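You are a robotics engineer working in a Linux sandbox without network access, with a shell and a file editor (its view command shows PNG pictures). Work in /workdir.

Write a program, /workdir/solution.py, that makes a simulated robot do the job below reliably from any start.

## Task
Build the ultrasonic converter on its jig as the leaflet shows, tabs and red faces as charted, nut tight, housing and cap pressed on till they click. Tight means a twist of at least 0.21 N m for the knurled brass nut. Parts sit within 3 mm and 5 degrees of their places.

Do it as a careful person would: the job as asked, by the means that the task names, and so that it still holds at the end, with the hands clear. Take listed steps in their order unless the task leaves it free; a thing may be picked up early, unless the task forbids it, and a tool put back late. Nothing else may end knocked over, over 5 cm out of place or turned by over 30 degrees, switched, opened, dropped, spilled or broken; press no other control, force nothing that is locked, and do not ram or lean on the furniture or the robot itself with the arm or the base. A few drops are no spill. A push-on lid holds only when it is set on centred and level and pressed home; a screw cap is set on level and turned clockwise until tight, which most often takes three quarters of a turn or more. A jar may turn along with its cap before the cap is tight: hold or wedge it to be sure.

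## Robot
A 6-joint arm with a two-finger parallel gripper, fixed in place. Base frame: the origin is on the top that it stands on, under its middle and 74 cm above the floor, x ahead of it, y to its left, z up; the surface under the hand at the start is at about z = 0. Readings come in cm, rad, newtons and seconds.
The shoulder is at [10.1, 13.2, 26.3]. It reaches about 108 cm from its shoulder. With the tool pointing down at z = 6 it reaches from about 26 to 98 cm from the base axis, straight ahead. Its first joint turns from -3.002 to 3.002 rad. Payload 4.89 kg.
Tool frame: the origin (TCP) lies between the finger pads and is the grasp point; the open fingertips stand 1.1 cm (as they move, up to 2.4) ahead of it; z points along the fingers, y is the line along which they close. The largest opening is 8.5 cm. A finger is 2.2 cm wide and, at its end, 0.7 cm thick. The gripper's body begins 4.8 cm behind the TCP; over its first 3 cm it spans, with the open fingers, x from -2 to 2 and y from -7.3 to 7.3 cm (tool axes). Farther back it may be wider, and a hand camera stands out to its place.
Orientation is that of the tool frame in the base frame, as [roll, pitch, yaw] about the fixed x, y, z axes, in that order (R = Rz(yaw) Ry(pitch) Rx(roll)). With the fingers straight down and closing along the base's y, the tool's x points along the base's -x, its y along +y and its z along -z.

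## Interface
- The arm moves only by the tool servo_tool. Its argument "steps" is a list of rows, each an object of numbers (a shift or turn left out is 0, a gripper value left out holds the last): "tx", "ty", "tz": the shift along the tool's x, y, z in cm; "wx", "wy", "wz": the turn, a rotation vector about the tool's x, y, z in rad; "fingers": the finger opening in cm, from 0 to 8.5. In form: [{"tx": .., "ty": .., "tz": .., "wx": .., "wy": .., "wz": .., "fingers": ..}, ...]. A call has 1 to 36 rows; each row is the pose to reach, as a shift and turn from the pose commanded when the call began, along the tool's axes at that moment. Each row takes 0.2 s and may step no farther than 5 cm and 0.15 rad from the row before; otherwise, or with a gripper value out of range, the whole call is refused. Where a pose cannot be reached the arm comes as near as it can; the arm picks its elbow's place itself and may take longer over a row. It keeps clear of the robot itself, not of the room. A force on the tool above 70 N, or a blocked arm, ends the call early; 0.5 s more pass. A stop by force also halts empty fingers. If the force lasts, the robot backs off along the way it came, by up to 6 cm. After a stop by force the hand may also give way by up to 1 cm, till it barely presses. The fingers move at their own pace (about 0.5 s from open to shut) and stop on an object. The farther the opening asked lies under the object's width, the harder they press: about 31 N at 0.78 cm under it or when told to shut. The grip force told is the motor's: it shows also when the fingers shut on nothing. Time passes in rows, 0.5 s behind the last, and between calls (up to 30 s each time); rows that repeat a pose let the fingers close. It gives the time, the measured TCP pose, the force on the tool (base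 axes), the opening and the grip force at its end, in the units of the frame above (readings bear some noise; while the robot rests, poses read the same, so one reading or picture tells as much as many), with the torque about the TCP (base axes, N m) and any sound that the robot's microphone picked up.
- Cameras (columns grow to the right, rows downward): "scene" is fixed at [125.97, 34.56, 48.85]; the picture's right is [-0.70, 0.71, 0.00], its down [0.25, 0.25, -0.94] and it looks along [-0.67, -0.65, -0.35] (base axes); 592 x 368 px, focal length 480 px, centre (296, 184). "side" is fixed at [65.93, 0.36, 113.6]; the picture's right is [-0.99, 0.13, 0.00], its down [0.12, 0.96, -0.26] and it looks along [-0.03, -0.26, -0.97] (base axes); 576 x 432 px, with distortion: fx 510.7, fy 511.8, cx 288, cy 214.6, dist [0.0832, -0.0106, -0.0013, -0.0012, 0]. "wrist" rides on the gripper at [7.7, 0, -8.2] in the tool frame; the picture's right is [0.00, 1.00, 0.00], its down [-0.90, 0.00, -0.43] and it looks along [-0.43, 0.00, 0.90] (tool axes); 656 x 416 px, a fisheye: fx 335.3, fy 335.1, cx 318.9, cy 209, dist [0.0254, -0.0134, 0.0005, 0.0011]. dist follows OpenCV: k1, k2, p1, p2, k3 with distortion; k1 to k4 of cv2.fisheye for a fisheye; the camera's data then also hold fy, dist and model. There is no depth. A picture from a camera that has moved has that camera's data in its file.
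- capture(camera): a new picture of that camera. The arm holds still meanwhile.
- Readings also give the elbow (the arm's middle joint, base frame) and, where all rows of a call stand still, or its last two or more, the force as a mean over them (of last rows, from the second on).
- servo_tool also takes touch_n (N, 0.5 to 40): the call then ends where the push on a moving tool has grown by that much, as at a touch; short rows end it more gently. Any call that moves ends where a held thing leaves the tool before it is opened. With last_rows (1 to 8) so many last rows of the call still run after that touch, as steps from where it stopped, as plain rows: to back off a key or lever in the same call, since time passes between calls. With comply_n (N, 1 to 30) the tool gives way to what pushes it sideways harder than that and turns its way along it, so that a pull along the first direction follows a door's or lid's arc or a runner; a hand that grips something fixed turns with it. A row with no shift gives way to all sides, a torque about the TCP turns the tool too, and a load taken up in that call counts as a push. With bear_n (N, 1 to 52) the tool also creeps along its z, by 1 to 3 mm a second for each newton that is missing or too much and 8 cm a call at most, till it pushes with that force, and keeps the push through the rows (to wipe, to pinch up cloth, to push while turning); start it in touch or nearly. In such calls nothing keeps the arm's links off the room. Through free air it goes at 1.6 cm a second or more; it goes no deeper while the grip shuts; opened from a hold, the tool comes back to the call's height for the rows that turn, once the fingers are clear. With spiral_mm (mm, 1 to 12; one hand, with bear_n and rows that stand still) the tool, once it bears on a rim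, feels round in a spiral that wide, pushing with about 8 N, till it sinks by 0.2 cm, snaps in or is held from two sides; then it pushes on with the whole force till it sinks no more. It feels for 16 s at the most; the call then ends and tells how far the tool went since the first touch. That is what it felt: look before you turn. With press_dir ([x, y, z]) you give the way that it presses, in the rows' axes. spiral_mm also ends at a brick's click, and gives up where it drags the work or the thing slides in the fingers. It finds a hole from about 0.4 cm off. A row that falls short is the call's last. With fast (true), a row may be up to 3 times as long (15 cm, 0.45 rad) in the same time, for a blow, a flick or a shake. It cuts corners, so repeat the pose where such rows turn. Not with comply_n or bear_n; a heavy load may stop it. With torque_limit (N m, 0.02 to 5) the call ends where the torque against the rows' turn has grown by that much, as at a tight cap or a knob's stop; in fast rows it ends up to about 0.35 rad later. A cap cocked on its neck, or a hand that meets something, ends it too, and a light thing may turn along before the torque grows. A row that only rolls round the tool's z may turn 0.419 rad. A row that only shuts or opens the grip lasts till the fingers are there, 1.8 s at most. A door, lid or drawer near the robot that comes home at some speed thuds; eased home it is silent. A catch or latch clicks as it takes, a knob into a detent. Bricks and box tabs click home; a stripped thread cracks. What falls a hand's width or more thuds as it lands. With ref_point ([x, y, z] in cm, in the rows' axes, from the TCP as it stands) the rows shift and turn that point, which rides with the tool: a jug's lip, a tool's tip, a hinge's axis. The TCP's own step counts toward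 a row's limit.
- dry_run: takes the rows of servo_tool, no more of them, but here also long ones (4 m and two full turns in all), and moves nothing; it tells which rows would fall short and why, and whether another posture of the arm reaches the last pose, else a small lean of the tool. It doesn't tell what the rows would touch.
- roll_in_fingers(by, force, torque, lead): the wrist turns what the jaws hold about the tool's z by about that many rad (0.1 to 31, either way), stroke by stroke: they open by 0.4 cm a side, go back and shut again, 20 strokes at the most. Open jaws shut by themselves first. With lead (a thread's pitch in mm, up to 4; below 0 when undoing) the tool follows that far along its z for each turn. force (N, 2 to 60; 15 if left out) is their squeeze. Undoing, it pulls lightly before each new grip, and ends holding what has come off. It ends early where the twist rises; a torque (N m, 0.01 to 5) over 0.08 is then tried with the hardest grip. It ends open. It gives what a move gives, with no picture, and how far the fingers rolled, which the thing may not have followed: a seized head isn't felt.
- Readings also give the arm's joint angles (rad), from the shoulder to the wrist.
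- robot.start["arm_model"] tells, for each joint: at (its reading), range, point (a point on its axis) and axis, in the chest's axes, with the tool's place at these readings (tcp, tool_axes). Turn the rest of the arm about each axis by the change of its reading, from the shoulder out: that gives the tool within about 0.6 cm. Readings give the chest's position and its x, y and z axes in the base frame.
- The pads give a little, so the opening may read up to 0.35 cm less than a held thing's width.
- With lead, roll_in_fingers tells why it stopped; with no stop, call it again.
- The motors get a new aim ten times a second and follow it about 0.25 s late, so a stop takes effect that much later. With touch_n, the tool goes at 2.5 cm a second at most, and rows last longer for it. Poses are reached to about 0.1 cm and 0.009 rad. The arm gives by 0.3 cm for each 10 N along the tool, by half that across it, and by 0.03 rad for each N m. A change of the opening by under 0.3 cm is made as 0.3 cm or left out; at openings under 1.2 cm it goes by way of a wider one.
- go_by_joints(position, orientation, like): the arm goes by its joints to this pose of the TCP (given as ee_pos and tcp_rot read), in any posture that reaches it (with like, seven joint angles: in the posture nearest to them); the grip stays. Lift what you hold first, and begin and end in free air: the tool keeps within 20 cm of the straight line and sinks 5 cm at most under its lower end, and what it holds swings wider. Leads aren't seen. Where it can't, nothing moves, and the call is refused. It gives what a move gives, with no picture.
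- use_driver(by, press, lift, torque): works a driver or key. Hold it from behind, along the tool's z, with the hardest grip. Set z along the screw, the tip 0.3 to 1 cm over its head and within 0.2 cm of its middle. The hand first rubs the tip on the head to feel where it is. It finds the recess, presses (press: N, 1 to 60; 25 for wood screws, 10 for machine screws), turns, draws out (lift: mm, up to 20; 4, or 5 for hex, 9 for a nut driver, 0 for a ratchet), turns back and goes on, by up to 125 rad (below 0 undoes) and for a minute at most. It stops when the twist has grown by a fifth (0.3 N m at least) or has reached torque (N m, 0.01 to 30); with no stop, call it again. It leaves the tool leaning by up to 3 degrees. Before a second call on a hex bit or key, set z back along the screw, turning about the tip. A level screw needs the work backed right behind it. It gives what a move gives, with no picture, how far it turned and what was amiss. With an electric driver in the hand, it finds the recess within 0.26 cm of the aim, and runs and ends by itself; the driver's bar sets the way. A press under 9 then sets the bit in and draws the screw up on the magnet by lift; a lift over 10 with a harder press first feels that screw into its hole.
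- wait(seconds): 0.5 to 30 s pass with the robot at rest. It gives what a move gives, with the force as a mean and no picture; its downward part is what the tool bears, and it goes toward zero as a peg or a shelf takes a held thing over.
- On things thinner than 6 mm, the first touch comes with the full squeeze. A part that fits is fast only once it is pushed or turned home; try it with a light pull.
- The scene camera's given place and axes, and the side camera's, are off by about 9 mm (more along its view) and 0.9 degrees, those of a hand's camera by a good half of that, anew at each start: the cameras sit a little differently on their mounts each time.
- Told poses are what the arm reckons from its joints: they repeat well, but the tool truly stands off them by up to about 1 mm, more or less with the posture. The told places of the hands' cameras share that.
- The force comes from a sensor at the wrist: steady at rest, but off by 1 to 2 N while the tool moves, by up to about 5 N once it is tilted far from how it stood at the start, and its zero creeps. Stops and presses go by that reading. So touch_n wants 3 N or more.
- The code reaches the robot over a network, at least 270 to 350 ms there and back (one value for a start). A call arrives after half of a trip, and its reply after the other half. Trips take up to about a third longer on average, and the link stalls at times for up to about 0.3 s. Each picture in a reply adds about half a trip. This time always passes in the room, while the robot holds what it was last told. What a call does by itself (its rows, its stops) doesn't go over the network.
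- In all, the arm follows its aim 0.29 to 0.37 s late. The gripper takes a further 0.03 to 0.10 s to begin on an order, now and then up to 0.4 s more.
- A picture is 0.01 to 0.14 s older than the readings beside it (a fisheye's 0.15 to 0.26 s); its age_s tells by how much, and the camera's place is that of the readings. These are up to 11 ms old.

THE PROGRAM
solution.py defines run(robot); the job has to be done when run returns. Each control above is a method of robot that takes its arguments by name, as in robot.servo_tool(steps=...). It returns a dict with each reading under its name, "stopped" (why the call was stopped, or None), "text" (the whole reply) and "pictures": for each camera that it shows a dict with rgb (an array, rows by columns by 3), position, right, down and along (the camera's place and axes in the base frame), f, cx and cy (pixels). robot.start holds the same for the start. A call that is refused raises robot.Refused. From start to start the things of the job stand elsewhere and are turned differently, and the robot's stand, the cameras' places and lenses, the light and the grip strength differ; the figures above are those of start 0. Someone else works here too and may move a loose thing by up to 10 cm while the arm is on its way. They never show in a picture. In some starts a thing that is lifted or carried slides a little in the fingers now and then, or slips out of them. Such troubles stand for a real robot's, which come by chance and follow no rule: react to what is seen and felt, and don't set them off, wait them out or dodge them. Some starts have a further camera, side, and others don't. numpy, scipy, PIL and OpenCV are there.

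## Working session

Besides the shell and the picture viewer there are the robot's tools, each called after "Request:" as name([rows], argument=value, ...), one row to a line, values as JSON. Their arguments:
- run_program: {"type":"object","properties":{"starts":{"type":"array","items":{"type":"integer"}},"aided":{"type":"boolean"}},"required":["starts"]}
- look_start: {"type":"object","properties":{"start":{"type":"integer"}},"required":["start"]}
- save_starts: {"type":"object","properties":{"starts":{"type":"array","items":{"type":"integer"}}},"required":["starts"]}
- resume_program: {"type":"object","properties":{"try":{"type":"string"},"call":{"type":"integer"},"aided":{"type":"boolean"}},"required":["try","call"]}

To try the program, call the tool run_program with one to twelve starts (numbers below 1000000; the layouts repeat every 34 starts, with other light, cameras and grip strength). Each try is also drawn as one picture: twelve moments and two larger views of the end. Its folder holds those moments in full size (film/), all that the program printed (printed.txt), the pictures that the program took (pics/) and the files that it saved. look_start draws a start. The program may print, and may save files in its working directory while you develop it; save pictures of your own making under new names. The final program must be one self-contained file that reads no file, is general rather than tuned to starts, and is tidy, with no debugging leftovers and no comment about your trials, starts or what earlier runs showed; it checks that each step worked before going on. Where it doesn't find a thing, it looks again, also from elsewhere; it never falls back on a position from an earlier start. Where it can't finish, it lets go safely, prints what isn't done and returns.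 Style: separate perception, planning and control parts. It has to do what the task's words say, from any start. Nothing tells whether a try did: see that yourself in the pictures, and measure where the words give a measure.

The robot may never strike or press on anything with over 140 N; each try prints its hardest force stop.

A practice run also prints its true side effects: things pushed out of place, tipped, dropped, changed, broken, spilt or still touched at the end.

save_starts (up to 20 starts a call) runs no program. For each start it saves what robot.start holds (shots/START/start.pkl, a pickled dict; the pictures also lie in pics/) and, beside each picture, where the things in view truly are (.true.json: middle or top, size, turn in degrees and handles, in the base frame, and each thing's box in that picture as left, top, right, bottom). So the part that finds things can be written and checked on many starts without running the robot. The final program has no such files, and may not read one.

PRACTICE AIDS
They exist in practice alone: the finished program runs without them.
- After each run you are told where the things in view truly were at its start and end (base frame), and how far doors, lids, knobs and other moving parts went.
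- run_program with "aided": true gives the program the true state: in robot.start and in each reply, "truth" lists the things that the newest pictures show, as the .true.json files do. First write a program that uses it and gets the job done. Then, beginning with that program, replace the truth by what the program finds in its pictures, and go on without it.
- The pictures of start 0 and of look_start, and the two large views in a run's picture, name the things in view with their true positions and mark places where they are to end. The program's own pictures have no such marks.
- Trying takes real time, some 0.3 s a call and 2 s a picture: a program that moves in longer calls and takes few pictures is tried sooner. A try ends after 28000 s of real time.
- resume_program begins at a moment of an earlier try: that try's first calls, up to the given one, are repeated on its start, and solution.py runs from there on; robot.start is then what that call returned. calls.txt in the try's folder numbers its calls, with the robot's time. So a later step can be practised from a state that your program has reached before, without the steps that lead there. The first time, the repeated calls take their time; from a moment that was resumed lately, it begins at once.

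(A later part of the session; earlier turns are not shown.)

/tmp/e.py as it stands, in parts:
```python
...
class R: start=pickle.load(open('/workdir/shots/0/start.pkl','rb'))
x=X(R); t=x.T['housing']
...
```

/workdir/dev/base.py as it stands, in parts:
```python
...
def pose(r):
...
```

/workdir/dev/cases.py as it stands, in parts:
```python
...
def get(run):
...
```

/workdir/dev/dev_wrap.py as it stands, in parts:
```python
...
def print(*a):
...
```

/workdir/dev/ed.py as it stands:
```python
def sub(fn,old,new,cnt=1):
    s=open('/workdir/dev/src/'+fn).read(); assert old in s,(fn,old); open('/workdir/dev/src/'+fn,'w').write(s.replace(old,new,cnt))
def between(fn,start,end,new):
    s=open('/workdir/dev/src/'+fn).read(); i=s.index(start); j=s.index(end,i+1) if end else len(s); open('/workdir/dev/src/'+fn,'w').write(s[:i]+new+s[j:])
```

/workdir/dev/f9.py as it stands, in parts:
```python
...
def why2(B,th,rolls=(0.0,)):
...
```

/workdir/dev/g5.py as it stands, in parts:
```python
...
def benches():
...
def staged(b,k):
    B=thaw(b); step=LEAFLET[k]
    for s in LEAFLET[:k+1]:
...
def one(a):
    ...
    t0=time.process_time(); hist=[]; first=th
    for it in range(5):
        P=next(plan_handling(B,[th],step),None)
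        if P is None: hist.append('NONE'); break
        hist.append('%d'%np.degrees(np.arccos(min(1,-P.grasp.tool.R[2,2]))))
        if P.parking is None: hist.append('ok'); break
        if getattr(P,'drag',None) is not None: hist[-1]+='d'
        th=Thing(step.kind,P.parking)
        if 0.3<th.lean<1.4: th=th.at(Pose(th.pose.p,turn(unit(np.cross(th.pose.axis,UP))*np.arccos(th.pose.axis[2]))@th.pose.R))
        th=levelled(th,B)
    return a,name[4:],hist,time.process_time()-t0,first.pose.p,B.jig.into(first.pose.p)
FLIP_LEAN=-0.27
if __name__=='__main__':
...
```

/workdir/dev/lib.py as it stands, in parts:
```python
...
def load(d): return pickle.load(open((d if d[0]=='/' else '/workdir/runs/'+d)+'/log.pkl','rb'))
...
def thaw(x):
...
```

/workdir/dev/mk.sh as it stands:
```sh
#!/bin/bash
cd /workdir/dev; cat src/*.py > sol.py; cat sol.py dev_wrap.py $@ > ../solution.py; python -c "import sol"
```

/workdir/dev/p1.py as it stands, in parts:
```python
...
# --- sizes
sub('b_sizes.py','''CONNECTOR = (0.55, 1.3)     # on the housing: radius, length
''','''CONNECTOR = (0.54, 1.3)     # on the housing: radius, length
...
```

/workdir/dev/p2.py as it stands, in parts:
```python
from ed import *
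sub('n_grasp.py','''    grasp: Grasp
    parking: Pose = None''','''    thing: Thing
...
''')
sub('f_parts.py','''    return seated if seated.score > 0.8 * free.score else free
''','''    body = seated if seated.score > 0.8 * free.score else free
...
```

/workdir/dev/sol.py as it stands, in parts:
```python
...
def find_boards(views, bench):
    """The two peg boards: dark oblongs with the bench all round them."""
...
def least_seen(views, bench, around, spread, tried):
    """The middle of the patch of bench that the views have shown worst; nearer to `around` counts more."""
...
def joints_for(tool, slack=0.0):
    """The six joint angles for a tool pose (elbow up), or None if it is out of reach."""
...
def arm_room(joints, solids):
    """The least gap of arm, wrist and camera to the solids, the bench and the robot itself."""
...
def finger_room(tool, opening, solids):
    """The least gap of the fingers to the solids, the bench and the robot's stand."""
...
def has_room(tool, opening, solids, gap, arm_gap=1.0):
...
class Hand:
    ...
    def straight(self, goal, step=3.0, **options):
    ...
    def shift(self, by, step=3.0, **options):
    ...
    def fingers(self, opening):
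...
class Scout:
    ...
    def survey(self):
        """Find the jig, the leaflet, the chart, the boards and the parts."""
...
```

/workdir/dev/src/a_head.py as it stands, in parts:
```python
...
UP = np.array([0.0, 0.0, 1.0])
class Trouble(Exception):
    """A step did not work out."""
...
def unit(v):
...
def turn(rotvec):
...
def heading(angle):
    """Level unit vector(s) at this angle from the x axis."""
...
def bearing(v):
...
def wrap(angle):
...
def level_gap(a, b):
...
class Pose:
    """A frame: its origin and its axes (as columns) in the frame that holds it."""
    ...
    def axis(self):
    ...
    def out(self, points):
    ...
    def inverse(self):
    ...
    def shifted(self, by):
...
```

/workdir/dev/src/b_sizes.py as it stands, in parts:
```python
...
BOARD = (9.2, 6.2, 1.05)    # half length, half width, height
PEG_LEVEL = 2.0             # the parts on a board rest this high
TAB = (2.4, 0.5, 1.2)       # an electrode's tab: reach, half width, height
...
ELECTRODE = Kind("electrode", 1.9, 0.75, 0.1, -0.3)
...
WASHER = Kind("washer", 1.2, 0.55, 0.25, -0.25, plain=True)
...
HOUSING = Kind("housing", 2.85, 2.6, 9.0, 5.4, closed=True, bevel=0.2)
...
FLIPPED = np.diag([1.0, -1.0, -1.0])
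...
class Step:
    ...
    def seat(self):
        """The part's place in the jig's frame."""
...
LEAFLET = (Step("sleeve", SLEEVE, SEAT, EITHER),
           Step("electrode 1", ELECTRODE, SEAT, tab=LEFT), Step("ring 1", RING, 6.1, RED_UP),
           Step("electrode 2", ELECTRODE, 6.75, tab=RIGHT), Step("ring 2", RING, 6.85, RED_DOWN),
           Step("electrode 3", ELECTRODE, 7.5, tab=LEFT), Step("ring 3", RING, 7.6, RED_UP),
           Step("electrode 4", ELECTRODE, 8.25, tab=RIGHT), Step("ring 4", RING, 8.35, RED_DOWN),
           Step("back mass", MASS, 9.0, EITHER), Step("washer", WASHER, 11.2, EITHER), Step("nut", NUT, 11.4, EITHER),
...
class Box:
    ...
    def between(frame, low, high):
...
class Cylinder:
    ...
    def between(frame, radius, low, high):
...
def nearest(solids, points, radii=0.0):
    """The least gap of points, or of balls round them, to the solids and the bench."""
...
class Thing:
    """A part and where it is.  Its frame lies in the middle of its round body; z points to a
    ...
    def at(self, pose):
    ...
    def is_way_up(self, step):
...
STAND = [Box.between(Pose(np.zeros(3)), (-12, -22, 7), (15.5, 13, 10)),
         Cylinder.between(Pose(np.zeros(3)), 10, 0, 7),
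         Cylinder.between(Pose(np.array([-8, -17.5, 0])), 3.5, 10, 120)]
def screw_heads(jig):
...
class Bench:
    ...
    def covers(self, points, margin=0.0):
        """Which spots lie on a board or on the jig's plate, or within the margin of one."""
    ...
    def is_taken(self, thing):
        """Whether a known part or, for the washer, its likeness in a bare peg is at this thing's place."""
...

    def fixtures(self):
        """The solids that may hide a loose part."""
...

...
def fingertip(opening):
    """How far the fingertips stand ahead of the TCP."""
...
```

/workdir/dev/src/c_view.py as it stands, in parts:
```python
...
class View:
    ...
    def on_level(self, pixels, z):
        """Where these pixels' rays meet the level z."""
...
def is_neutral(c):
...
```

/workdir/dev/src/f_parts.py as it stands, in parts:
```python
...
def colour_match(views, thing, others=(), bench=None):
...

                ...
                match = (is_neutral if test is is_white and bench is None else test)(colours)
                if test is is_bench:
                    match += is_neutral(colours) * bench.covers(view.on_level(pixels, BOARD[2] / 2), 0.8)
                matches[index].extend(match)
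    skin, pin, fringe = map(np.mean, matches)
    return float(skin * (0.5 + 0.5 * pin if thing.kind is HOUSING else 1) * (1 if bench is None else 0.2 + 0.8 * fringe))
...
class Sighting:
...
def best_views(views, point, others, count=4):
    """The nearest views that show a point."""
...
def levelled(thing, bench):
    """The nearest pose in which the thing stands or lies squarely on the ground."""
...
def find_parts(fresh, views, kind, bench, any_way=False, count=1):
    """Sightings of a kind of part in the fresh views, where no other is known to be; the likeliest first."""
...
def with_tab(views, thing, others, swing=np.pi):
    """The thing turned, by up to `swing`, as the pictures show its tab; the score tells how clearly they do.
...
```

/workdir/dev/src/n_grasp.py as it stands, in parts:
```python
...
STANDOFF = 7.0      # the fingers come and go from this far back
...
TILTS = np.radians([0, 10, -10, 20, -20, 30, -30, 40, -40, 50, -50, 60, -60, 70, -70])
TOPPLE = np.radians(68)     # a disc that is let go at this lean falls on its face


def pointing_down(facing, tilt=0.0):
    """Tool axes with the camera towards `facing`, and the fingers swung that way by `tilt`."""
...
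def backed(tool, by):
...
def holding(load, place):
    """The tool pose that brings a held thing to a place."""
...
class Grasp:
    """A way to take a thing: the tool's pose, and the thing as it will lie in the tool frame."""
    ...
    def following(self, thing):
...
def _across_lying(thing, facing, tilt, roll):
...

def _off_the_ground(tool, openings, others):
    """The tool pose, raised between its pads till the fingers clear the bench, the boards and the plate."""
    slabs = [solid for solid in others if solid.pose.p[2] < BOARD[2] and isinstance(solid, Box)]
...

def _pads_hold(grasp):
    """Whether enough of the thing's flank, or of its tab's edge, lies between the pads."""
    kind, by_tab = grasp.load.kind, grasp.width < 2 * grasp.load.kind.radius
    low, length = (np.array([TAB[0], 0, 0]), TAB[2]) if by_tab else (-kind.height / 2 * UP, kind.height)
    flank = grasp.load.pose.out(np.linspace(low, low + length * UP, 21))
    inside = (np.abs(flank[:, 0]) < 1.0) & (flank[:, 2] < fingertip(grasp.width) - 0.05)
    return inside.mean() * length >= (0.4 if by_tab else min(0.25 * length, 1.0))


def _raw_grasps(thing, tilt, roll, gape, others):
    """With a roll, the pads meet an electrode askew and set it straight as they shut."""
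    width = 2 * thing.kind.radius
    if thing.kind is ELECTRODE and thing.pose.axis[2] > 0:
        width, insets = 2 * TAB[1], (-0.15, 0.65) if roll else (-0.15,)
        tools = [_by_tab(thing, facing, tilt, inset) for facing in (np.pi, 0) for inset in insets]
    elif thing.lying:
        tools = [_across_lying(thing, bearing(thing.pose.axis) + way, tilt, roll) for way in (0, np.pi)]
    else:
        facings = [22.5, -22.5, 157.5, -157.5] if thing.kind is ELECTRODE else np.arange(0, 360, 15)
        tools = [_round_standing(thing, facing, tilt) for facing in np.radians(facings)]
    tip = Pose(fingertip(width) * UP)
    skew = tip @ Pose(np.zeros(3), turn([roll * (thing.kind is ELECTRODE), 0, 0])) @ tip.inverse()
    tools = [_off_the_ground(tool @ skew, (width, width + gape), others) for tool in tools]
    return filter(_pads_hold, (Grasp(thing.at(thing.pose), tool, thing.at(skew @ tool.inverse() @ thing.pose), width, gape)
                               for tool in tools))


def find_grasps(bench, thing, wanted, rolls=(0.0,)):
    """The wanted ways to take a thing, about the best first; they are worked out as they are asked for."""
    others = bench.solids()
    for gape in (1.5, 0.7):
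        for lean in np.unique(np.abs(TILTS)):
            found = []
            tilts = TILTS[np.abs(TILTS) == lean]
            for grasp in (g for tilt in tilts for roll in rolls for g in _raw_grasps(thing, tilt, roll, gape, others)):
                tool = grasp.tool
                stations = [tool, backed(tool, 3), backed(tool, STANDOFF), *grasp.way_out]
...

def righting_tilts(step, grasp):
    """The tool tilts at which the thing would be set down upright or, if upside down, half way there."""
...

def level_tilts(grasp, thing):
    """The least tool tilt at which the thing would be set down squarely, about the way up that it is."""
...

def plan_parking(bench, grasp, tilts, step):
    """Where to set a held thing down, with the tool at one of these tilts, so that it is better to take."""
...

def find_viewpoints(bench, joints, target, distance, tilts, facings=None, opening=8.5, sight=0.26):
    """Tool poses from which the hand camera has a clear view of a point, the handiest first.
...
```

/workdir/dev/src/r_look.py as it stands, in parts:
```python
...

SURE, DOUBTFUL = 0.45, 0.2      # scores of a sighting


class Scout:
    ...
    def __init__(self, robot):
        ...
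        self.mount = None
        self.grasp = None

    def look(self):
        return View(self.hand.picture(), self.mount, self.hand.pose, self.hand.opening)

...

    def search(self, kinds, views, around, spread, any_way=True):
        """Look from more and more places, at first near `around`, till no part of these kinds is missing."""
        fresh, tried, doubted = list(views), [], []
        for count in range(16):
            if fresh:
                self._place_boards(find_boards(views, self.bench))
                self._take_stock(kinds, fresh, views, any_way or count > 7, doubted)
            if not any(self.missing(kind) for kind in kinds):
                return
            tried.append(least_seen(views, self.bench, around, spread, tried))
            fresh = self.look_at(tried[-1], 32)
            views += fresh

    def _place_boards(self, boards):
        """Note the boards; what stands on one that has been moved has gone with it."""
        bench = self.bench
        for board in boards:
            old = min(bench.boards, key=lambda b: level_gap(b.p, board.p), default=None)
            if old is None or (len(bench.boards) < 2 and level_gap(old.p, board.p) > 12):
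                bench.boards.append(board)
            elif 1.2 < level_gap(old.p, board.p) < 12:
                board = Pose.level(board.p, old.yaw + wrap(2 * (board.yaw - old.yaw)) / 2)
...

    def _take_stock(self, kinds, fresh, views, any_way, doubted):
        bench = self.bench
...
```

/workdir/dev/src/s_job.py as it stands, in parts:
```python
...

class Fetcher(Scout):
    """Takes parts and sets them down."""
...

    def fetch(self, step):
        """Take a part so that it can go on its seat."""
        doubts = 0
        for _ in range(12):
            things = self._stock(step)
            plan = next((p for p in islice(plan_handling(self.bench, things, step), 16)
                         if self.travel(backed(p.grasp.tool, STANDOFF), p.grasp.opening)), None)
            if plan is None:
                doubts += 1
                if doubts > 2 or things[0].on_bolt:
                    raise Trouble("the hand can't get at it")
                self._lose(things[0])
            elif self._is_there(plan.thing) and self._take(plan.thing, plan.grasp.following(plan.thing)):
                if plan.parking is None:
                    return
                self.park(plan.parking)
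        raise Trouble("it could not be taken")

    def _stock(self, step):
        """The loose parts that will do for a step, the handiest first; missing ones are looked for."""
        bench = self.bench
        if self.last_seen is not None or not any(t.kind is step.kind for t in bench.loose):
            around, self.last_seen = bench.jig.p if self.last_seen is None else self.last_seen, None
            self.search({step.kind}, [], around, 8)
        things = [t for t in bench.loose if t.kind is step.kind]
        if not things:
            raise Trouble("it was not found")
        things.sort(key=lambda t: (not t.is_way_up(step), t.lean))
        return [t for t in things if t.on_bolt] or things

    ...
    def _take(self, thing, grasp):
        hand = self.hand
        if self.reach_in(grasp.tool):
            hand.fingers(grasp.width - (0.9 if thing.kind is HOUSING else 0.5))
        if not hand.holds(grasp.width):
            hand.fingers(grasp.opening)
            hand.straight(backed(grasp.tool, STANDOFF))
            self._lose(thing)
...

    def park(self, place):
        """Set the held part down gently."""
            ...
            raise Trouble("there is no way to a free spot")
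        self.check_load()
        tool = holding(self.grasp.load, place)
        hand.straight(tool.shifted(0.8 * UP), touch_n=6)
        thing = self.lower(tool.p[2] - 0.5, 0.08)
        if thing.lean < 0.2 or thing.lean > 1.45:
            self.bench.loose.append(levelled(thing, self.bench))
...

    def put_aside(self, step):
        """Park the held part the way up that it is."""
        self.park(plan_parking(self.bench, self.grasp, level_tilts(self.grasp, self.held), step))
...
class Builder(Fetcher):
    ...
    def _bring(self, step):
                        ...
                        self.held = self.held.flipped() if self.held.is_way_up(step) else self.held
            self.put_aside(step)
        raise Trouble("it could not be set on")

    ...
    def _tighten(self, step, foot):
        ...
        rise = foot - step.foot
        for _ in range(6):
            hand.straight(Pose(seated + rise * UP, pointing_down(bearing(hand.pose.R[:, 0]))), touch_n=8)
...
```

```bash
cd /workdir/dev; cat > p.py <<'E'
from ed import *
sub('f_parts.py','''                if test is is_bench:
                    match += is_neutral(colours) * bench.covers(view.on_level(pixels, BOARD[2] / 2), 0.8)
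''','''                if test is is_bench:
                    slab = np.maximum(is_neutral(colours), 1 - patches[0][1](colours))
                    match = np.maximum(match, slab * bench.covers(view.on_level(pixels, BOARD[2] / 2), 0.8))
''')
# ---- planning
between('n_grasp.py','def _off_the_ground(','def _off_the_ground(tool, openings, others):XX' if 0 else '    """The tool pose, raised','''def _by_lowered_tab(thing, facing, tilt, aside, depth):
    """Upside down, the tab is taken from beside the disc's edge, or by its bend from just short of it."""
    axes = thing.pose.R @ FLIPPED @ pointing_down(facing, tilt)
    tip = [-np.cos(facing) * aside, 0, fingertip(2 * TAB[1]) - depth]
    return Pose(thing.pose.out([ELECTRODE.radius, 0, 0]) - axes @ tip, axes)


def _off_the_ground(tool, openings, others):
''')
between('n_grasp.py','def _pads_hold(','def find_grasps(','''def _pads_hold(grasp):
    """Whether enough of the thing's flank lies between the pads; of an electrode, its tab's edge but not its disc."""
    kind = grasp.load.kind

    def length_held(start, end, margin):
        points = grasp.load.pose.out(np.linspace(start, end, 21))
        inside = (np.abs(points[:, 0]) < 1.1 - 2 * margin) & (points[:, 2] < fingertip(grasp.width) - margin)
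        return inside.mean() * np.linalg.norm(end - start)

    if kind is not ELECTRODE:
        return length_held(-kind.height / 2 * UP, kind.height / 2 * UP, 0.05) >= min(0.25 * kind.height, 1.0)
    edge, bend = np.array([kind.radius - 0.07, 0, 0]), np.array([TAB[0], 0, 0])
    return (length_held(edge, bend, 0.05) + length_held(bend, bend + TAB[2] * UP, 0.05) >= 0.4
            and not length_held(-edge, edge, -0.03))


def _raw_grasps(thing, tilt, roll, gape, others):
    """With a roll, the pads meet an electrode askew and set it straight as they shut."""
    width = 2 * (TAB[1] if thing.kind is ELECTRODE else thing.kind.radius)
    if thing.kind is ELECTRODE and thing.pose.axis[2] > 0:
        insets = (-0.15, 0.65) if roll else (-0.15,)
        tools = [_by_tab(thing, facing, tilt, inset) for facing in (np.pi, 0) for inset in insets]
    elif thing.kind is ELECTRODE:
        tools = [_by_lowered_tab(thing, facing, tilt, *reach) for facing in (np.pi, 0) for reach in ((1.2, 1.0), (0.3, -0.08))]
    elif thing.lying:
        tools = [_across_lying(thing, bearing(thing.pose.axis) + way, tilt, roll) for way in (0, np.pi)]
    else:
        tools = [_round_standing(thing, facing, tilt) for facing in np.radians(np.arange(0, 360, 15))]
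    tip = Pose(fingertip(width) * UP)
    skew = tip @ Pose(np.zeros(3), turn([roll * (thing.kind is ELECTRODE), 0, 0])) @ tip.inverse()
    tools = [_off_the_ground(tool @ skew, (width, width + gape), others) for tool in tools]
    return filter(_pads_hold, (Grasp(thing.at(thing.pose), tool, thing.at(skew @ tool.inverse() @ thing.pose), width, gape)
                               for tool in tools))


''')
sub('n_grasp.py','''TOPPLE = np.radians(68)     # a disc that is let go at this lean falls on its face
''','')
between('n_grasp.py','def righting_tilts(','def level_tilts(','''def righting_tilts(step, grasp, share=0.0, steepest=1.32):
    """The tool tilts at which the thing would be set down upright or, if upside down, half way there.

    With a share of its tipping lean, it is let go aslant and falls on its foot by itself."""
    thing, lean = grasp.thing, share * step.kind.tipping
    if not (thing.lying or thing.is_way_up(step)):
        lean = np.pi / 2 if step.kind.height > 1 else 0.82 * step.kind.tipping
    return [tilt for tilt in wrap(upright_tilt(grasp, step) + np.unique([lean, -lean])) if -0.8 < tilt < steepest]


''')
between('n_grasp.py','def plan_parking(','def find_viewpoints(','''def _parkings_at(spot, grasp, tilts, solids):
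    """The ways to set a held thing on a spot with the tool at one of these tilts, the handiest first."""
    options = []
    for tilt in tilts:
        for facing in np.radians(np.arange(0, 360, 20)):
            parked = grasp.load.at(Pose(spot, pointing_down(facing, tilt) @ grasp.load.pose.R))
            parked = parked.at(parked.pose.shifted(-parked.foot * UP))
            tool = holding(grasp.load, parked.pose)
            if joints_for(tool) is None:
                continue
            drop = max(0.0, 0.1 - finger_room(tool, grasp.width, []))
            stations = [pose.shifted(drop * UP) for pose in (tool, tool.shifted(3 * UP), backed(tool, STANDOFF))]
            if (drop < 0.8 and nearest(solids, parked.points + UP) > 0.9
                    and all(has_room(pose, grasp.opening, solids, 0.05) for pose in stations)):
                joints = joints_for(stations[0])
                cost = abs(joints[4] - np.pi / 2) + 0.2 * abs(joints[5]) + max(0, 5 - arm_room(joints, solids))
                options.append((cost, parked))
    return [parked for _, parked in sorted(options, key=lambda o: o[0])]


def _is_handy(bench, thing, step):
    """Whether a thing that rests so can be brought to its seat, or at least stood up."""
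    if thing.is_way_up(step):
        return any(fitting_grasps(bench, thing, step))
    return any(find_grasps(bench, thing, partial(righting_tilts, step, share=0.5, steepest=1.1)))


def find_parkings(bench, grasp, tilts, step):
    """Poses in which to set a held thing down, with the tool at one of these tilts, so that it is better to take."""
    for spot in islice(free_spots(bench), 12):
        for parked in _parkings_at(spot, grasp, tilts, bench.solids()):
            if (0.3 < parked.lean < 1.4 and parked.pose.axis[2] * step.face >= 0) or _is_handy(bench, parked, step):
                yield parked.pose
            if not (parked.lying or parked.kind is ELECTRODE):
                break


@dataclass
class Plan:
    """Take a thing and bring it to its seat; or, given a rule for the tool's tilts, park it for a better grasp."""
    thing: Thing
    grasp: Grasp
    parking: callable = None


def plan_handling(bench, things, step):
    """Plans that bring one of the things to its seat, or else stand it up, or else move it; about the best first."""
    rests = [bench.without(thing) for thing in things]
    for thing, rest in zip(things, rests):
        yield from (Plan(thing, grasp) for grasp in islice(fitting_grasps(rest, thing, step), 6))
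    for thing, rest in zip(things, rests):
        stages = [(partial(righting_tilts, step, share=share, steepest=steepest), [0.0])
                  for steepest in (1.1, 1.32) for share in ((0.0, 0.5) if thing.lying else (0.0,))]
        rolls = (0.05, 0.2, 0.35) if thing.kind is ELECTRODE else (0.2, 0.35, 0.5) if thing.lying else ()
        stages += [(partial(level_tilts, thing), sorted({roll, -roll})) for roll in (0.0, *rolls)]
        for tilts, rolls in stages:
            for grasp in islice(find_grasps(rest, thing, tilts, rolls), 4):
                if any(find_parkings(rest, grasp, tilts(grasp), step)):
                    yield Plan(thing, grasp, tilts)


def plan_drags(bench, thing):
    """For a thing that can't be gripped: poses of the shut fingertips on its top, each with a pull to more open ground."""
    solids, goal = bench.solids() + STAND, next(free_spots(bench), bench.jig.p)
    body = thing.points + 0.3 * UP

    def cost(pull):
        gaps = [min(solid.distance(body + f * pull).min() for solid in solids) for f in (0.15, 0.4, 0.7, 1.0)]
        return 0.15 * level_gap(thing.pose.p + pull, goal) - min(gaps[-1], 3) - 10 * min(0, *gaps)

    top = thing.pose.p + min(thing.pose.p[2] - thing.foot, thing.kind.height / 2 / max(np.cos(thing.lean), 0.1)) * UP
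    for pull in sorted(4.0 * heading(np.arange(16) * np.pi / 8), key=cost)[:3]:
        for tilt in TILTS[:11]:
            for facing in bearing(pull) + np.pi / 6 * np.array([0, 6, 1, 7, -1, 5, 2, 8, -2, 4, 3, 9]):
                axes = pointing_down(facing, tilt)
                tool = Pose(top - axes @ [-1.1 * np.sign(tilt), 0, fingertip(0)], axes)
                stations = [pose.shifted(f * pull) for pose in (tool, backed(tool, STANDOFF)) for f in (0, 0.5, 1)]
                if all(has_room(pose, 0.0, bench.solids(), 0.03) for pose in stations):
                    yield tool, pull


''')
sub('n_grasp.py','def level_tilts(grasp, thing):','def level_tilts(thing, grasp):')
sub('b_sizes.py','''    def fixtures(self):''','''    def without(self, thing):
        return replace(self, loose=[other for other in self.loose if other is not thing])

    def fixtures(self):''')
# ---- looking
between('r_look.py','    def search(self','    def _place_boards(','''    def search(self, kinds, views, around, spread, any_way=True):
        """Look from more and more places, at first near `around`, till no part of these kinds is missing.

        Only when all the bench has been seen will a faint sighting do; one that led nowhere before counts less."""
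        fresh, tried, examined = list(views), [], []
        for count in range(16):
            if fresh:
                self._place_boards(find_boards(views, self.bench))
                self._take_stock(kinds, fresh, views, any_way or count > 7, examined)
            if not any(self.missing(kind) for kind in kinds):
                return
            tried.append(least_seen(views, self.bench, around, spread, tried))
            fresh = self.look_at(tried[-1], 32)
            views += fresh
        for sighting in sorted(examined, key=lambda s: -s.score * 0.7 ** count_near(self.guesses, s.thing)):
            thing = sighting.thing
            if sighting.score > 0.6 * SURE and self.missing(thing.kind) and not self.bench.is_taken(thing):
                self.guesses.append(thing)
                self.bench.loose.append(thing)

''')
between('r_look.py','    def _take_stock(',None,'''    def _take_stock(self, kinds, fresh, views, any_way, examined):
        bench = self.bench
        sightings = [s for kind in kinds if self.missing(kind)
                     for s in find_parts(fresh, views, kind, bench, any_way, self.missing(kind))]
        for sighting in sorted(sightings, key=lambda s: -s.score):
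            thing = sighting.thing
            if sighting.score < DOUBTFUL or not self.missing(thing.kind) or bench.is_taken(thing):
                continue
            if sighting.score > SURE and not any_way and thing.kind is not HOUSING:
                bench.loose.append(self._turned(thing, views))
            elif not count_near([s.thing for s in examined], thing):
                closer = self.examine(thing, any_way)
                examined += [Sighting(thing, 0.0), closer]
                if closer.score > (SURE if thing.kind is HOUSING else CERTAIN) * (1 if any_way else 0.75):
                    bench.loose.append(closer.thing)

    def examine(self, thing, any_way):
        """Look closely at a supposed part from two or three sides; gives the best sighting there."""
        distance = 21 + thing.kind.height / 2
        views = self.look_at(thing.pose.p, distance)
        for swing in (2.2, -2.2) if any_way else (2.2,):
            side = bearing(self.hand.pose.R[:, 0]) + swing + np.array([0, 0.5, -0.5])
            views += self.look_at(thing.pose.p, distance, (-0.25, 0.0, 0.6), side)
        best = next(iter(find_parts(views, views, thing.kind, self.bench, any_way)), Sighting(thing, 0.0))
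        return Sighting(self._turned(best.thing, views), best.score)

    def _turned(self, thing, views):
        others = self.bench.fixtures()
        return with_tab(best_views(views, thing.pose.p + UP, others), thing, others).thing


''')
sub('r_look.py','''SURE, DOUBTFUL = 0.45, 0.2      # scores of a sighting
''','''CERTAIN, SURE, DOUBTFUL = 0.62, 0.45, 0.2   # scores of a sighting


def count_near(things, thing):
    return sum(other.kind is thing.kind and level_gap(other.pose.p, thing.pose.p) < 2 for other in things)
''')
sub('r_look.py','''        self.grasp = None

''','''        self.grasp = None
        self.guesses = []

''')
# ---- job
between('s_job.py','    def fetch(self','    def _stock(','''    def fetch(self, step):
        """Take a part so that it can go on its seat."""
        for _ in range(12):
            things = self._stock(step)
            plan = next((p for p in islice(plan_handling(self.bench, things, step), 16)
                         if self.travel(backed(p.grasp.tool, STANDOFF), p.grasp.opening)), None)
            if plan is None:
                self._drag(things[0])
            elif self._is_there(plan.thing) and self._take(plan.thing, plan.grasp.following(plan.thing)):
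                if plan.parking is None:
                    return
                self.park(step, plan.parking(self.grasp))
        raise Trouble("it could not be taken")

    def _drag(self, thing):
        """Draw a part that can't be gripped towards open ground, under the shut fingertips."""
        if thing.on_bolt:
            raise Trouble("the hand can't get at it")
        hand = self.hand
        for tool, pull in islice(plan_drags(self.bench.without(thing), thing), 6):
            if self.travel(backed(tool, STANDOFF), 0.0):
                if (hand.straight(backed(tool, 1.5), touch_n=6)
                        and not hand.straight(tool.shifted(-thing.lean * thing.kind.radius * UP - 0.4 * UP), 0.15, touch_n=4)):
                    hand.shift(pull - 0.1 * UP, 0.5, touch_n=15)
                hand.straight(backed(hand.pose, STANDOFF))
                break
        self._lose(thing)

''')
between('s_job.py','    def park(self','        self.check_load()\n        tool = holding','''    def park(self, step, tilts=()):
        """Set the held part down gently on a free spot: with the tool at one of the tilts, else the way up that it is."""
        hand = self.hand
        places = (place for choice in (tilts, level_tilts(self.held, self.grasp))
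                  for place in islice(find_parkings(self.bench, self.grasp, choice, step), 6))
        place = next((p for p in places if self.travel(holding(self.grasp.load, p).shifted(3 * UP))), None)
        if place is None:
            raise Trouble("there is no way to a free spot")
''')
between('s_job.py','\n    def put_aside(','\n\n# -----','')
sub('s_job.py','            self.put_aside(step)\n        raise','            self.park(step)\n        raise')
sub('s_job.py','self.put_aside(step)','self.park(step)')
E
python p.py; ./mk.sh; sed -i 's/self.put_aside(step)/self.park(step)/' drill.py
python - <<'E'
s=open('/workdir/dev/g5.py').read()
s=s.replace("""        if P is None: hist.append('NONE'); break
""","""        if P is None:
            D=next(plan_drags(B,th),None)
            if D is None: hist.append('NONE'); break
            hist.append('D'); th=levelled(th.at(th.pose.shifted(D[1]*(0.6 if th.lying else 1))),B) if th.lean<.1 or th.lying else th.at(th.pose.shifted(D[1])); continue
""").replace("th=Thing(step.kind,P.parking)","th=Thing(step.kind,next(find_parkings(B,P.grasp,P.parking(P.grasp),step)))").replace("if 0.3<th.lean<1.4:","if 0.3<th.lean<1.4 and th.pose.axis[2]*step.face<0: hist.append('BAD'); break\n        if 0.3<th.lean<1.4:").replace("        th=levelled(th,B)\n","        if not (th.kind is ELECTRODE and th.pose.axis[2]<0): th=levelled(th,B)\n").replace("range(5)","range(6)").replace("B=thaw(b);","B=thaw(b); B.pegs+=screw_heads(B.jig);")
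open('/workdir/dev/g5.py','w').write(s)
E
export OMP_NUM_THREADS=1 OPENBLAS_NUM_THREADS=1; time python g5.py 6 13:flip 13:lying 4:lying 11:lying 0:lying 3:flip
```

```text
Still running in the background as job /tmp/bash_jobs.1000/1b720248950b (pid 7304).
```

```bash
cat /tmp/bash_jobs.1000/1b720248950b/stdout /tmp/bash_jobs.1000/1b720248950b/stderr
```

```text
13:flip cap ok 6 of 6 t 5 max 8 D-29-29-0 29-29-0 29-30-0 30-29-0 30-30-0 D-29-9-0
13:lying cap ok 6 of 6 t 2 max 4 D-29-0 9-0 29-0 20-0 20-0 30-0
4:lying ring 2 ok 2 of 6 t 86 max 143 20-59 59
     1 start24 ['11', '20', 'D', 'D', 'D', 'D'] 122s [ 15. -35.   3.] [-19.  -7.   3.]
     3 start29 ['20', 'D', 'D', 'D', 'D', 'D'] 143s [19. 50.  2.] [ 0. -8.  2.]
     4 start39 ['11', '20', 'D', 'D', 'D', 'D'] 111s [ 64. -22.   2.] [-13.  -5.   2.]
     5 start32 ['20', 'D', 'D', 'D', 'D', 'D'] 136s [ 29. -61.   2.] [ 7. 11.  2.]
11:lying nut ok 5 of 6 t 2 max 2 20-0 29-0 50-0 30-0 29-0
     0 start17 ['D', 'D', 'NONE'] 2s [21. -9.  1.] [-35.  -6.   1.]
0:lying sleeve ok 6 of 6 t 2 max 3 59 29-0 D-20-0 D-0-29-0 59 D-0-59
3:flip electrode 2 ok 0 of 6 t 74 max 425 
     0 start30 ['D', 'D', 'D', 'D', 'D', 'D'] 425s [ 30. -29.   2.] [21.  2.  2.]
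     1 start25 ['D', 'D', 'D', 'D', 'D', 'D'] 3s [ 51. -36.   1.] [0. 8. 1.]
     2 start24 ['D', 'D', 'D', 'D', 'D', 'D'] 4s [ 25. -81.   1.] [27.  2.  1.]
     3 start33 ['D', 'D', 'D', 'D', 'D', 'D'] 4s [ 17. -60.   1.] [11. -5.  1.]
     4 start18 ['D', 'D', 'D', 'D', 'D', 'D'] 4s [ 56. -38.   1.] [-5. 11.  1.]

real	11m42.568s
user	16m53.992s
sys	0m0.144s
```

```bash
cd /workdir/dev; cat > g6.py <<'E'
from g5 import *
from f9 import why2
from sol import _parkings_at
name,b=[x for x in benches() if x[0]=='021_start24'][0]
for k,att in ((4,0),(3,np.pi)):
    B,step,t=staged(b,k); spot=next(free_spots(B)); print(step.name,att,spot)
    for yaw in (0,1.5):
        R=turn(yaw*UP)@turn([att,0,0])
        if step.kind is ELECTRODE: R=R@turn([0,FLIP_LEAN,0])
        th=Thing(step.kind,Pose(spot,R)); th=th.at(th.pose.shifted(-th.foot*UP)); why2(B,th); print(th.pose.out([2.4,0,1.2]))
        seen=set()
        for g in find_grasps(B,th,partial(righting_tilts,step)):
            key=(round(np.degrees(g.slant)),g.gape)
            if key in seen or g.gape<1: continue
            seen.add(key); out=[]
            for tilt in righting_tilts(step,g):
                parked=g.load.at(Pose(spot,pointing_down(0,tilt)@g.load.pose.R)); parked=parked.at(parked.pose.shifted(-parked.foot*UP)); tool=holding(g.load,parked.pose)
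                out.append('t%d drop %.2f n%d'%(np.degrees(tilt),0.1-finger_room(tool,g.width,[]),len(_parkings_at(spot,g,[tilt],B.solids()))))
            print('    slant',key[0],out,end=';')
        print()
E
python g6.py
```

```text
ring 2 0 [ 31.58 -72.1    0.01]
    0:OK22,ik2 10:OK22,ik2 -10:OK22,ik2 20:OK22,ik2 -20:arm1,OK21,ik2 30:OK17,ik7 -30:arm7,OK12,ik5 40:OK7,ik9,arm8 -40:arm15,OK2,ik7 50:arm9,OK4,ik11 -50:arm15,ik9 60:arm9,ik12,fing3 -60:ik10,fing3,arm11
[ 33.98 -72.1    1.52]
    slant -40 ['t74 drop -0.02 n0'];
    0:OK22,ik2 10:OK23,ik1 -10:OK22,ik2 20:OK23,ik1 -20:OK19,ik3,arm2 30:ik5,OK18,arm1 -30:arm6,OK14,ik4 40:ik10,arm9,OK5 -40:arm14,OK2,ik8 50:ik10,arm9,OK5 -50:arm16,ik8 60:ik13,fing4,arm7 -60:arm10,ik10,fing4
[ 31.75 -69.71   1.52]
    slant -40 ['t74 drop -0.02 n0'];
electrode 2 3.141592653589793 [ 31.58 -72.1    0.01]
    
[ 33.58 -72.1   -1.24]

    
[ 31.72 -70.12  -1.24]
```

```bash
cd /workdir/dev; cat > p.py <<'E'
from ed import *
between('n_grasp.py','def righting_tilts(','def level_tilts(','''def righting_leans(step, thing):
    """The leans at which to let a thing go so that it ends upright or, if upside down, at least on its side.

    Short of its tipping lean it falls on its foot by itself."""
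    kind = thing.kind
    if thing.is_way_up(step):
        return [0.0]
    if thing.lying:
        return [0.0, 0.5 * kind.tipping]
    return [0.85 * kind.tipping] * (kind.height < 1) + [np.pi / 2] * (kind.height > 0.5)


def righting_tilts(step, lean, steepest, grasp):
    """The tool tilts at which the held thing has this lean."""
    return [tilt for tilt in wrap(upright_tilt(grasp, step) + np.unique([lean, -lean])) if -0.8 < tilt < steepest]


''')
sub('n_grasp.py','partial(righting_tilts, step, share=0.5, steepest=1.1)','partial(righting_tilts, step, righting_leans(step, thing)[-1], 1.15)')
between('n_grasp.py','        stages = [(partial(righting','def plan_drags(','''        stages = [(partial(righting_tilts, step, lean, steepest), [0.0])
                  for lean in righting_leans(step, thing) for steepest in (1.1, 1.32)]
        rolls = (0.05, 0.2, 0.35) if thing.kind is ELECTRODE else (0.2, 0.35, 0.5) if thing.lying else ()
        stages += [(partial(level_tilts, thing), sorted({roll, -roll})) for roll in (0.0, *rolls)]
        for tilts, rolls in stages:
            parks = {}
            for grasp in islice(find_grasps(rest, thing, tilts, rolls), 30):
                hold = round(grasp.slant, 1), grasp.gape
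                if hold not in parks and len(parks) < 4:
                    parks[hold] = any(find_parkings(rest, grasp, tilts(grasp), step))
                if parks.get(hold):
                    yield Plan(thing, grasp, tilts)


''')
sub('n_grasp.py','''        for parked in _parkings_at(spot, grasp, tilts, bench.solids()):
            if (0.3 < parked.lean < 1.4 and parked.pose.axis[2] * step.face >= 0) or _is_handy(bench, parked, step):
''','''        for parked in _parkings_at(spot, grasp, tilts, bench.solids()):
            topples = 0.1 < parked.lean < 0.9 * parked.kind.tipping and parked.pose.axis[2] * step.face >= 0
            if topples or _is_handy(bench, parked, step):
''')
sub('s_job.py','if thing.lean < 0.2 or thing.lean > 1.45:','if thing.lean < 0.1 or (thing.lean > 1.45 and thing.kind.height > 1):')
E
python p.py; ./mk.sh; python - <<'E'
s=open('/workdir/dev/g5.py').read()
s=s.replace('FLIP_LEAN=-0.27','FLIP_LEAN=0.27').replace("0.3<th.lean<1.4 and th.pose.axis[2]*step.face<0","0.3<th.lean<1.4 and th.pose.axis[2]*step.face<0").replace("        if 0.3<th.lean<1.4: th=th.at(Pose(th.pose.p,turn(unit(np.cross(th.pose.axis,UP))*np.arccos(th.pose.axis[2]))@th.pose.R))\n","        if 0.1<th.lean<1.4 and th.pose.axis[2]*step.face>=0: th=th.at(Pose(th.pose.p,turn(unit(np.cross(th.pose.axis,UP*np.sign(th.pose.axis[2])))*th.lean)@th.pose.R)); hist[-1]+='t'\n")
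open('/workdir/dev/g5.py','w').write(s)
E
export OMP_NUM_THREADS=1 OPENBLAS_NUM_THREADS=1; time timeout 550 python g5.py 6 4:lying 4:up 3:flip
```

```text
4:lying ring 2 ok 6 of 6 t 2 max 3 20-59 11-20t-0 59 20t-0 11-20t-0 20t-0
4:up ring 2 ok 6 of 6 t 4 max 6 29-20t-0 29-20t-0 30-20t-0 29-20t-0 29-20t-0 29-20t-0
3:flip electrode 2 ok 5 of 6 t 84 max 336 44t-0 D-D-D-24t-0 34t-0 34t-0 D-34t-0
     1 start25 ['D', 'D', 'D', 'D', 'D', 'D'] 336s [ 51. -36.   1.] [0. 8. 1.]
real	5m56.110s
user	9m0.464s
sys	0m0.129s
```

```bash
cd /workdir/dev; cat > p.py <<'E'
from ed import *
between('n_grasp.py','def level_tilts(','def free_spots(','''def level_tilts(thing, grasp):
    """The least tool tilt at which the thing would be set down squarely, about the way up that it is."""
    quarters = round(np.arccos(np.clip(thing.pose.axis[2], -1, 1)) / (np.pi / 2))
    if thing.kind is ELECTRODE and quarters:
        return [np.arcsin(grasp.tool.R[2, 0])]
    return [min((wrap(grasp.slant + way * quarters * np.pi / 2) for way in (1, -1)), key=abs)]


''')
between('n_grasp.py','    for spot in islice(free_spots(bench), 12):','@dataclass\nclass Plan','''    def options(spot):
        found = _parkings_at(spot, grasp, tilts, bench.solids())
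        return found if found and (found[0].lying or found[0].kind is ELECTRODE) else found[:1]

    for parked in islice((parked for spot in islice(free_spots(bench), 12) for parked in options(spot)), 60):
        topples = 0.1 < parked.lean < 0.9 * parked.kind.tipping and parked.pose.axis[2] * step.face >= 0
        if topples or _is_handy(bench, parked, step):
            yield parked.pose


''')
E
python p.py; ./mk.sh; export OMP_NUM_THREADS=1 OPENBLAS_NUM_THREADS=1; time timeout 550 python g5.py 10 3:flip 3:up 10:up 12:lying
```

```text
3:flip electrode 2 ok 10 of 10 t 1 max 1 44t-0 15-44t-0 15-24t-0 34t-0 34t-0 D-34t-0 34t-0 34t-0 34t-0 18-44t-0
3:up electrode 2 ok 10 of 10 t 0 max 1 0 0 0 0 0 D-0 0 19 0 11-0
10:up washer ok 10 of 10 t 1 max 2 0 0 0 0 0 0 D-0 0 0 0
12:lying housing ok 10 of 10 t 2 max 2 0t-0 30-0 0t-0 29-30-0 30-0 0-50-0 29-0 50-0 0t-0 30-0
real	0m16.974s
user	0m32.366s
sys	0m0.100s
```

```bash
cd /workdir/dev; cat > p.py <<'E'
from ed import *
sub('n_grasp.py','        return [0.0, 0.5 * kind.tipping]','        return [0.0] + [0.5 * kind.tipping] * (kind.height < 2 * kind.radius)')
sub('s_job.py','''        if self.reach_in(grasp.tool):
            hand.fingers(grasp.width - (0.9 if thing.kind is HOUSING else 0.5))
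''','''        if self.reach_in(grasp.tool):
            if thing.kind is WASHER and thing.foot < PEG_LEVEL - 0.3 and thing.lean < 0.1:
                hand.shift(-0.4 * UP, 0.08, touch_n=3)
            hand.fingers(grasp.width - SQUEEZES.get(thing.kind, 0.5))
''')
sub('s_job.py','''class Fetcher(Scout):''','''SQUEEZES = {HOUSING: 0.9, WASHER: 0.3}      # how far under a part's width the fingers are told to go


class Fetcher(Scout):''')
E
python p.py; cat > drill2.py <<'E'

class Drill(Builder):
    only=None
    def _stock(self,step):
        T=super()._stock(step); return [t for t in T if t not in self.skip] or T
    def get(self,step,what):
        n=len(self.hand.robot.log)
        for _ in range(3):
            try: self.fetch(step); break
            except Dropped: self.note_drop(); print(step.name,': slipped')
        print(f'{step.name} {what}: OK in {len(self.hand.robot.log)-n} calls, to {len(self.hand.robot.log)}'); self.skip=list(self.bench.loose)
    def mine(self,step): return self._stock(step)[0]
    def overturn(self,step):
        other=replace(step,face=-(step.face or 1)); th=self.mine(step)
        for p in islice(plan_handling(self.bench,[th],other),5):
            if p.parking and self.travel(backed(p.grasp.tool,STANDOFF),p.grasp.opening) and self._take(th,p.grasp):
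                self.park(other,p.parking(self.grasp)); return
        print(step.name,': no overturn')
def _run(robot):
    B=Drill(robot); B.survey(); B.skip=[]
    for k,acts in DRILL:
        step=LEAFLET[k]; B.skip=[]
        try:
            B.get(step,'first')
            for a in acts:
                try:
                    B.park(step)
                    for c in a:
                        if c=='o': B.overturn(step)
                        if c=='d':
                            th=B.mine(step); p=th.pose.p.copy(); B._drag(th); print(step.name,'drag at',len(robot.log),':',B.mine(step).pose.p-p)
                except Dropped: B.note_drop(); print(step.name,': slipped')
                B.get(step,a)
            B.park(step)
        except (Trouble,robot.Refused) as t:
            print(f'{step.name}: FAIL {t} at call {len(robot.log)-1}'); B.last_seen=None
            try: B.give_up(step)
            except Trouble: B.grasp=None
            B.last_seen=None
DRILL=[(10,['','','d']),(1,['d','o']),(2,['oo','o']),(13,['od','oo']),(0,['d'])]
E
./mk.sh drill2.py
```

```text
(no output)
```

Request:
run_program(starts=[25,29,9], aided=true)

```text
start 25: the program ran to its end; ended at 4012 s after 1525 calls; force stops 0; side effects: none; picture: runs/022_start25/film.png
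truly, at the start (base frame, cm): white insulating sleeve middle [65.9, -25.7, 3.5], turned 164.0 degrees; copper electrode middle [32.0, -21.9, 2.6], turned -22.0 degrees; piezo ring middle [79.1, -23.3, 2.3], turned 164.0 degrees; copper electrode middle [30.5, -27.7, 2.6], turned -178.0 degrees; piezo ring middle [77.4, -29.1, 2.3], turned 164.0 degrees; copper electrode middle [22.5, -20.1, 2.6], turned 5.0 degrees; piezo ring middle [71.7, -27.4, 2.3], turned 164.0 degrees; copper electrode middle [21.0, -26.0, 2.6], turned 162.0 degrees; piezo ring middle [73.3, -21.6, 2.3], turned 164.0 degrees; steel back mass middle [91.8, -28.3, 1.1], turned -167.0 degrees; thick washer middle [67.6, -19.9, 2.1], turned 164.0 degrees; knurled brass nut middle [77.8, -41.0, 0.6], turned 95.0 degrees; black converter housing middle [29.2, -39.3, 2.9], turned -107.0 degrees; red dust cap middle [12.4, -22.5, 0.8], turned -99.0 degrees; stack chart middle [26.0, -53.5, 13.3], turned 169.0 degrees
truly, at the end (base frame, cm): white insulating sleeve middle [76.8, -7.5, 1.3], turned -96.0 degrees; copper electrode middle [32.0, -21.9, 2.6], turned -22.0 degrees; piezo ring middle [77.5, -7.6, 0.3], turned -57.0 degrees; copper electrode middle [30.5, -27.7, 2.6], turned -178.0 degrees; piezo ring middle [77.4, -29.1, 2.3], turned 164.0 degrees; copper electrode middle [54.0, -12.7, 0.6], turned -42.0 degrees; piezo ring middle [71.7, -27.4, 2.3], turned 164.0 degrees; copper electrode middle [21.0, -26.0, 2.6], turned 162.0 degrees; piezo ring middle [73.3, -21.6, 2.3], turned 164.0 degrees; steel back mass middle [91.8, -28.3, 1.1], turned -167.0 degrees; thick washer middle [62.7, -6.4, 0.1], turned -177.0 degrees; knurled brass nut middle [77.8, -41.0, 0.6], turned 95.0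 degrees; black converter housing middle [29.2, -39.3, 2.9], turned -107.0 degrees; red dust cap middle [74.1, -6.1, 0.8], turned -160.0 degrees; electrode board middle [26.5, -23.9, 1.2], turned 170.0 degrees; stack chart middle [26.0, -53.5, 13.3], turned 169.0 degrees
washer first: OK in 7 calls, to 44
washer : OK in 8 calls, to 59
washer : OK in 24 calls, to 90
washer drag at 102 : [ 0.96 -1.71 -0.  ]
washer d: OK in 9 calls, to 120
electrode 1 first: OK in 7 calls, to 134
electrode 1 drag at 146 : [ 1.16  2.27 -0.  ]
electrode 1 d: OK in 7 calls, to 161
electrode 1 : no overturn
electrode 1 o: OK in 7 calls, to 175
ring 1 first: OK in 7 calls, to 189
ring 1 : slipped
ring 1 oo: OK in 7 calls, to 208
ring 1 o: OK in 17 calls, to 245
cap first: OK in 82 calls, to 334
cap drag at 359 : [-1.82  2.3  -0.12]
cap: FAIL it could not be taken at call 543
sleeve first: OK in 7 calls, to 551
sleeve drag at 562 : [-18.99 -22.85   1.03]
sleeve: FAIL it could not be taken at call 1525

start 29: the program ran to its end; ended at 201 s after 84 calls; force stops 0; side effects: none; picture: runs/022_start29/film.png
truly, at the start (base frame, cm): white insulating sleeve middle [15.6, 56.7, 3.5], turned -129.0 degrees; copper electrode middle [16.5, 34.1, 2.6], turned 66.0 degrees; piezo ring middle [18.4, 69.8, 2.3], turned -129.0 degrees; copper electrode middle [22.2, 32.3, 2.6], turned -90.0 degrees; piezo ring middle [23.1, 66.1, 2.3], turned -129.0 degrees; copper electrode middle [14.3, 24.8, 2.6], turned 93.0 degrees; piezo ring middle [19.3, 61.4, 2.3], turned -129.0 degrees; copper electrode middle [20.1, 23.0, 2.6], turned -110.0 degrees; piezo ring middle [14.6, 65.2, 2.3], turned -129.0 degrees; steel back mass middle [21.2, 83.2, 1.1], turned -87.0 degrees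; thick washer middle [10.9, 60.5, 2.1], turned -129.0 degrees; knurled brass nut middle [34.2, 69.9, 0.6], turned 140.0 degrees; black converter housing middle [37.0, 3.9, 2.9], turned -107.0 degrees; red dust cap middle [39.1, 54.9, 0.8], turned 127.0 degrees; stack chart middle [58.2, 25.7, 13.3], turned -93.0 degrees; electrode board middle [18.3, 28.6, 1.2], turned -102.0 degrees
truly, at the end (base frame, cm): white insulating sleeve middle [15.6, 56.7, 3.5], turned -129.0 degrees; copper electrode middle [16.5, 34.1, 2.6], turned 66.0 degrees; piezo ring middle [18.4, 69.8, 2.3], turned -129.0 degrees; copper electrode middle [22.2, 32.3, 2.6], turned -90.0 degrees; piezo ring middle [23.1, 66.1, 2.3], turned -129.0 degrees; copper electrode middle [14.3, 24.8, 2.6], turned 93.0 degrees; piezo ring middle [19.3, 61.4, 2.3], turned -129.0 degrees; copper electrode middle [20.1, 23.0, 2.6], turned -110.0 degrees; piezo ring middle [14.6, 65.2, 2.3], turned -129.0 degrees; steel back mass middle [21.2, 83.2, 1.1], turned -87.0 degrees; thick washer middle [36.6, 33.2, 0.1], turned -177.0 degrees; knurled brass nut middle [34.2, 69.9, 0.6], turned 140.0 degrees; black converter housing middle [37.0, 3.9, 2.9], turned -107.0 degrees; red dust cap middle [39.1, 54.9, 0.8], turned 127.0 degrees; electrode board middle [18.3, 28.6, 1.2], turned -102.0 degrees; stack chart middle [58.2, 25.7, 13.3], turned -93.0 degrees
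washer first: OK in 22 calls, to 57
washer : slipped
washer : slipped
washer : slipped
washer : OK in 21 calls, to 85
Traceback (most recent call last):
  File "solution.py", line 2359, in run
    try: _run(R)
         ~~~~^^^
  File "solution.py", line 2388, in _run
    B.park(step)
    ~~~~~~^^^^^^
  File "solution.py", line 2104, in park
    places = (place for choice in (tilts, level_tilts(self.held, self.grasp))
                                                      ^^^^^^^^^
  File "solution.py", line 2082, in held
    return self.grasp.load.at(self.hand.pose @ self.grasp.load.pose)
           ^^^^^^^^^^^^^^^
AttributeError: 'NoneType' object has no attribute 'load'

start 9: the program ran to its end; ended at 194 s after 82 calls; force stops 0; side effects: cv washer is still touched; picture: runs/022_start9/film.png
truly, at the start (base frame, cm): white insulating sleeve middle [27.2, -35.1, 3.5], turned -74.0 degrees; copper electrode middle [29.3, -75.8, 2.6], turned 118.0 degrees; piezo ring middle [18.0, -25.3, 2.3], turned -74.0 degrees; copper electrode middle [34.2, -72.4, 2.6], turned -38.0 degrees; piezo ring middle [23.8, -23.6, 2.3], turned -74.0 degrees; copper electrode middle [35.4, -83.3, 2.6], turned 145.0 degrees; piezo ring middle [25.5, -29.4, 2.3], turned -74.0 degrees; copper electrode middle [40.3, -79.8, 2.6], turned -58.0 degrees; piezo ring middle [19.7, -31.1, 2.3], turned -74.0 degrees; steel back mass middle [35.5, -8.1, 1.1], turned -79.0 degrees; thick washer middle [21.4, -36.8, 2.1], turned -74.0 degrees; knurled brass nut middle [36.8, -21.4, 0.6], turned 57.0 degrees; black converter housing middle [28.2, -98.9, 2.9], turned 99.0 degrees; red dust cap middle [7.9, -84.6, 0.8], turned -124.0 degrees; leaflet middle [54.0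, -31.2, 13.3], turned -99.0 degrees
truly, at the end (base frame, cm): white insulating sleeve middle [27.2, -35.1, 3.5], turned -74.0 degrees; copper electrode middle [29.3, -75.8, 2.6], turned 118.0 degrees; piezo ring middle [18.0, -25.3, 2.3], turned -74.0 degrees; copper electrode middle [34.2, -72.4, 2.6], turned -38.0 degrees; piezo ring middle [23.8, -23.6, 2.3], turned -74.0 degrees; copper electrode middle [35.4, -83.3, 2.6], turned 145.0 degrees; piezo ring middle [25.5, -29.4, 2.3], turned -74.0 degrees; copper electrode middle [40.3, -79.8, 2.6], turned -58.0 degrees; piezo ring middle [19.7, -31.1, 2.3], turned -74.0 degrees; steel back mass middle [35.5, -8.1, 1.1], turned -79.0 degrees; thick washer middle [11.5, -57.1, 5.6], turned -85.0 degrees; knurled brass nut middle [36.8, -21.4, 0.6], turned 57.0 degrees; black converter housing middle [28.2, -98.9, 2.9], turned 99.0 degrees; red dust cap middle [7.9, -84.6, 0.8], turned -124.0 degrees; ring board middle [22.6, -30.2, 1.2], turned -74.0 degrees; electrode board middle [34.8, -77.8, 1.2], turned -50.0 degrees
washer first: OK in 7 calls, to 33
washer : slipped
washer : slipped
washer : slipped
washer : OK in 43 calls, to 83
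Traceback (most recent call last):
  File "solution.py", line 2359, in run
    try: _run(R)
         ~~~~^^^
  File "solution.py", line 2388, in _run
    B.park(step)
    ~~~~~~^^^^^^
  File "solution.py", line 2104, in park
    places = (place for choice in (tilts, level_tilts(self.held, self.grasp))
                                                      ^^^^^^^^^
  File "solution.py", line 2082, in held
    return self.grasp.load.at(self.hand.pose @ self.grasp.load.pose)
           ^^^^^^^^^^^^^^^
AttributeError: 'NoneType' object has no attribute 'load'
```

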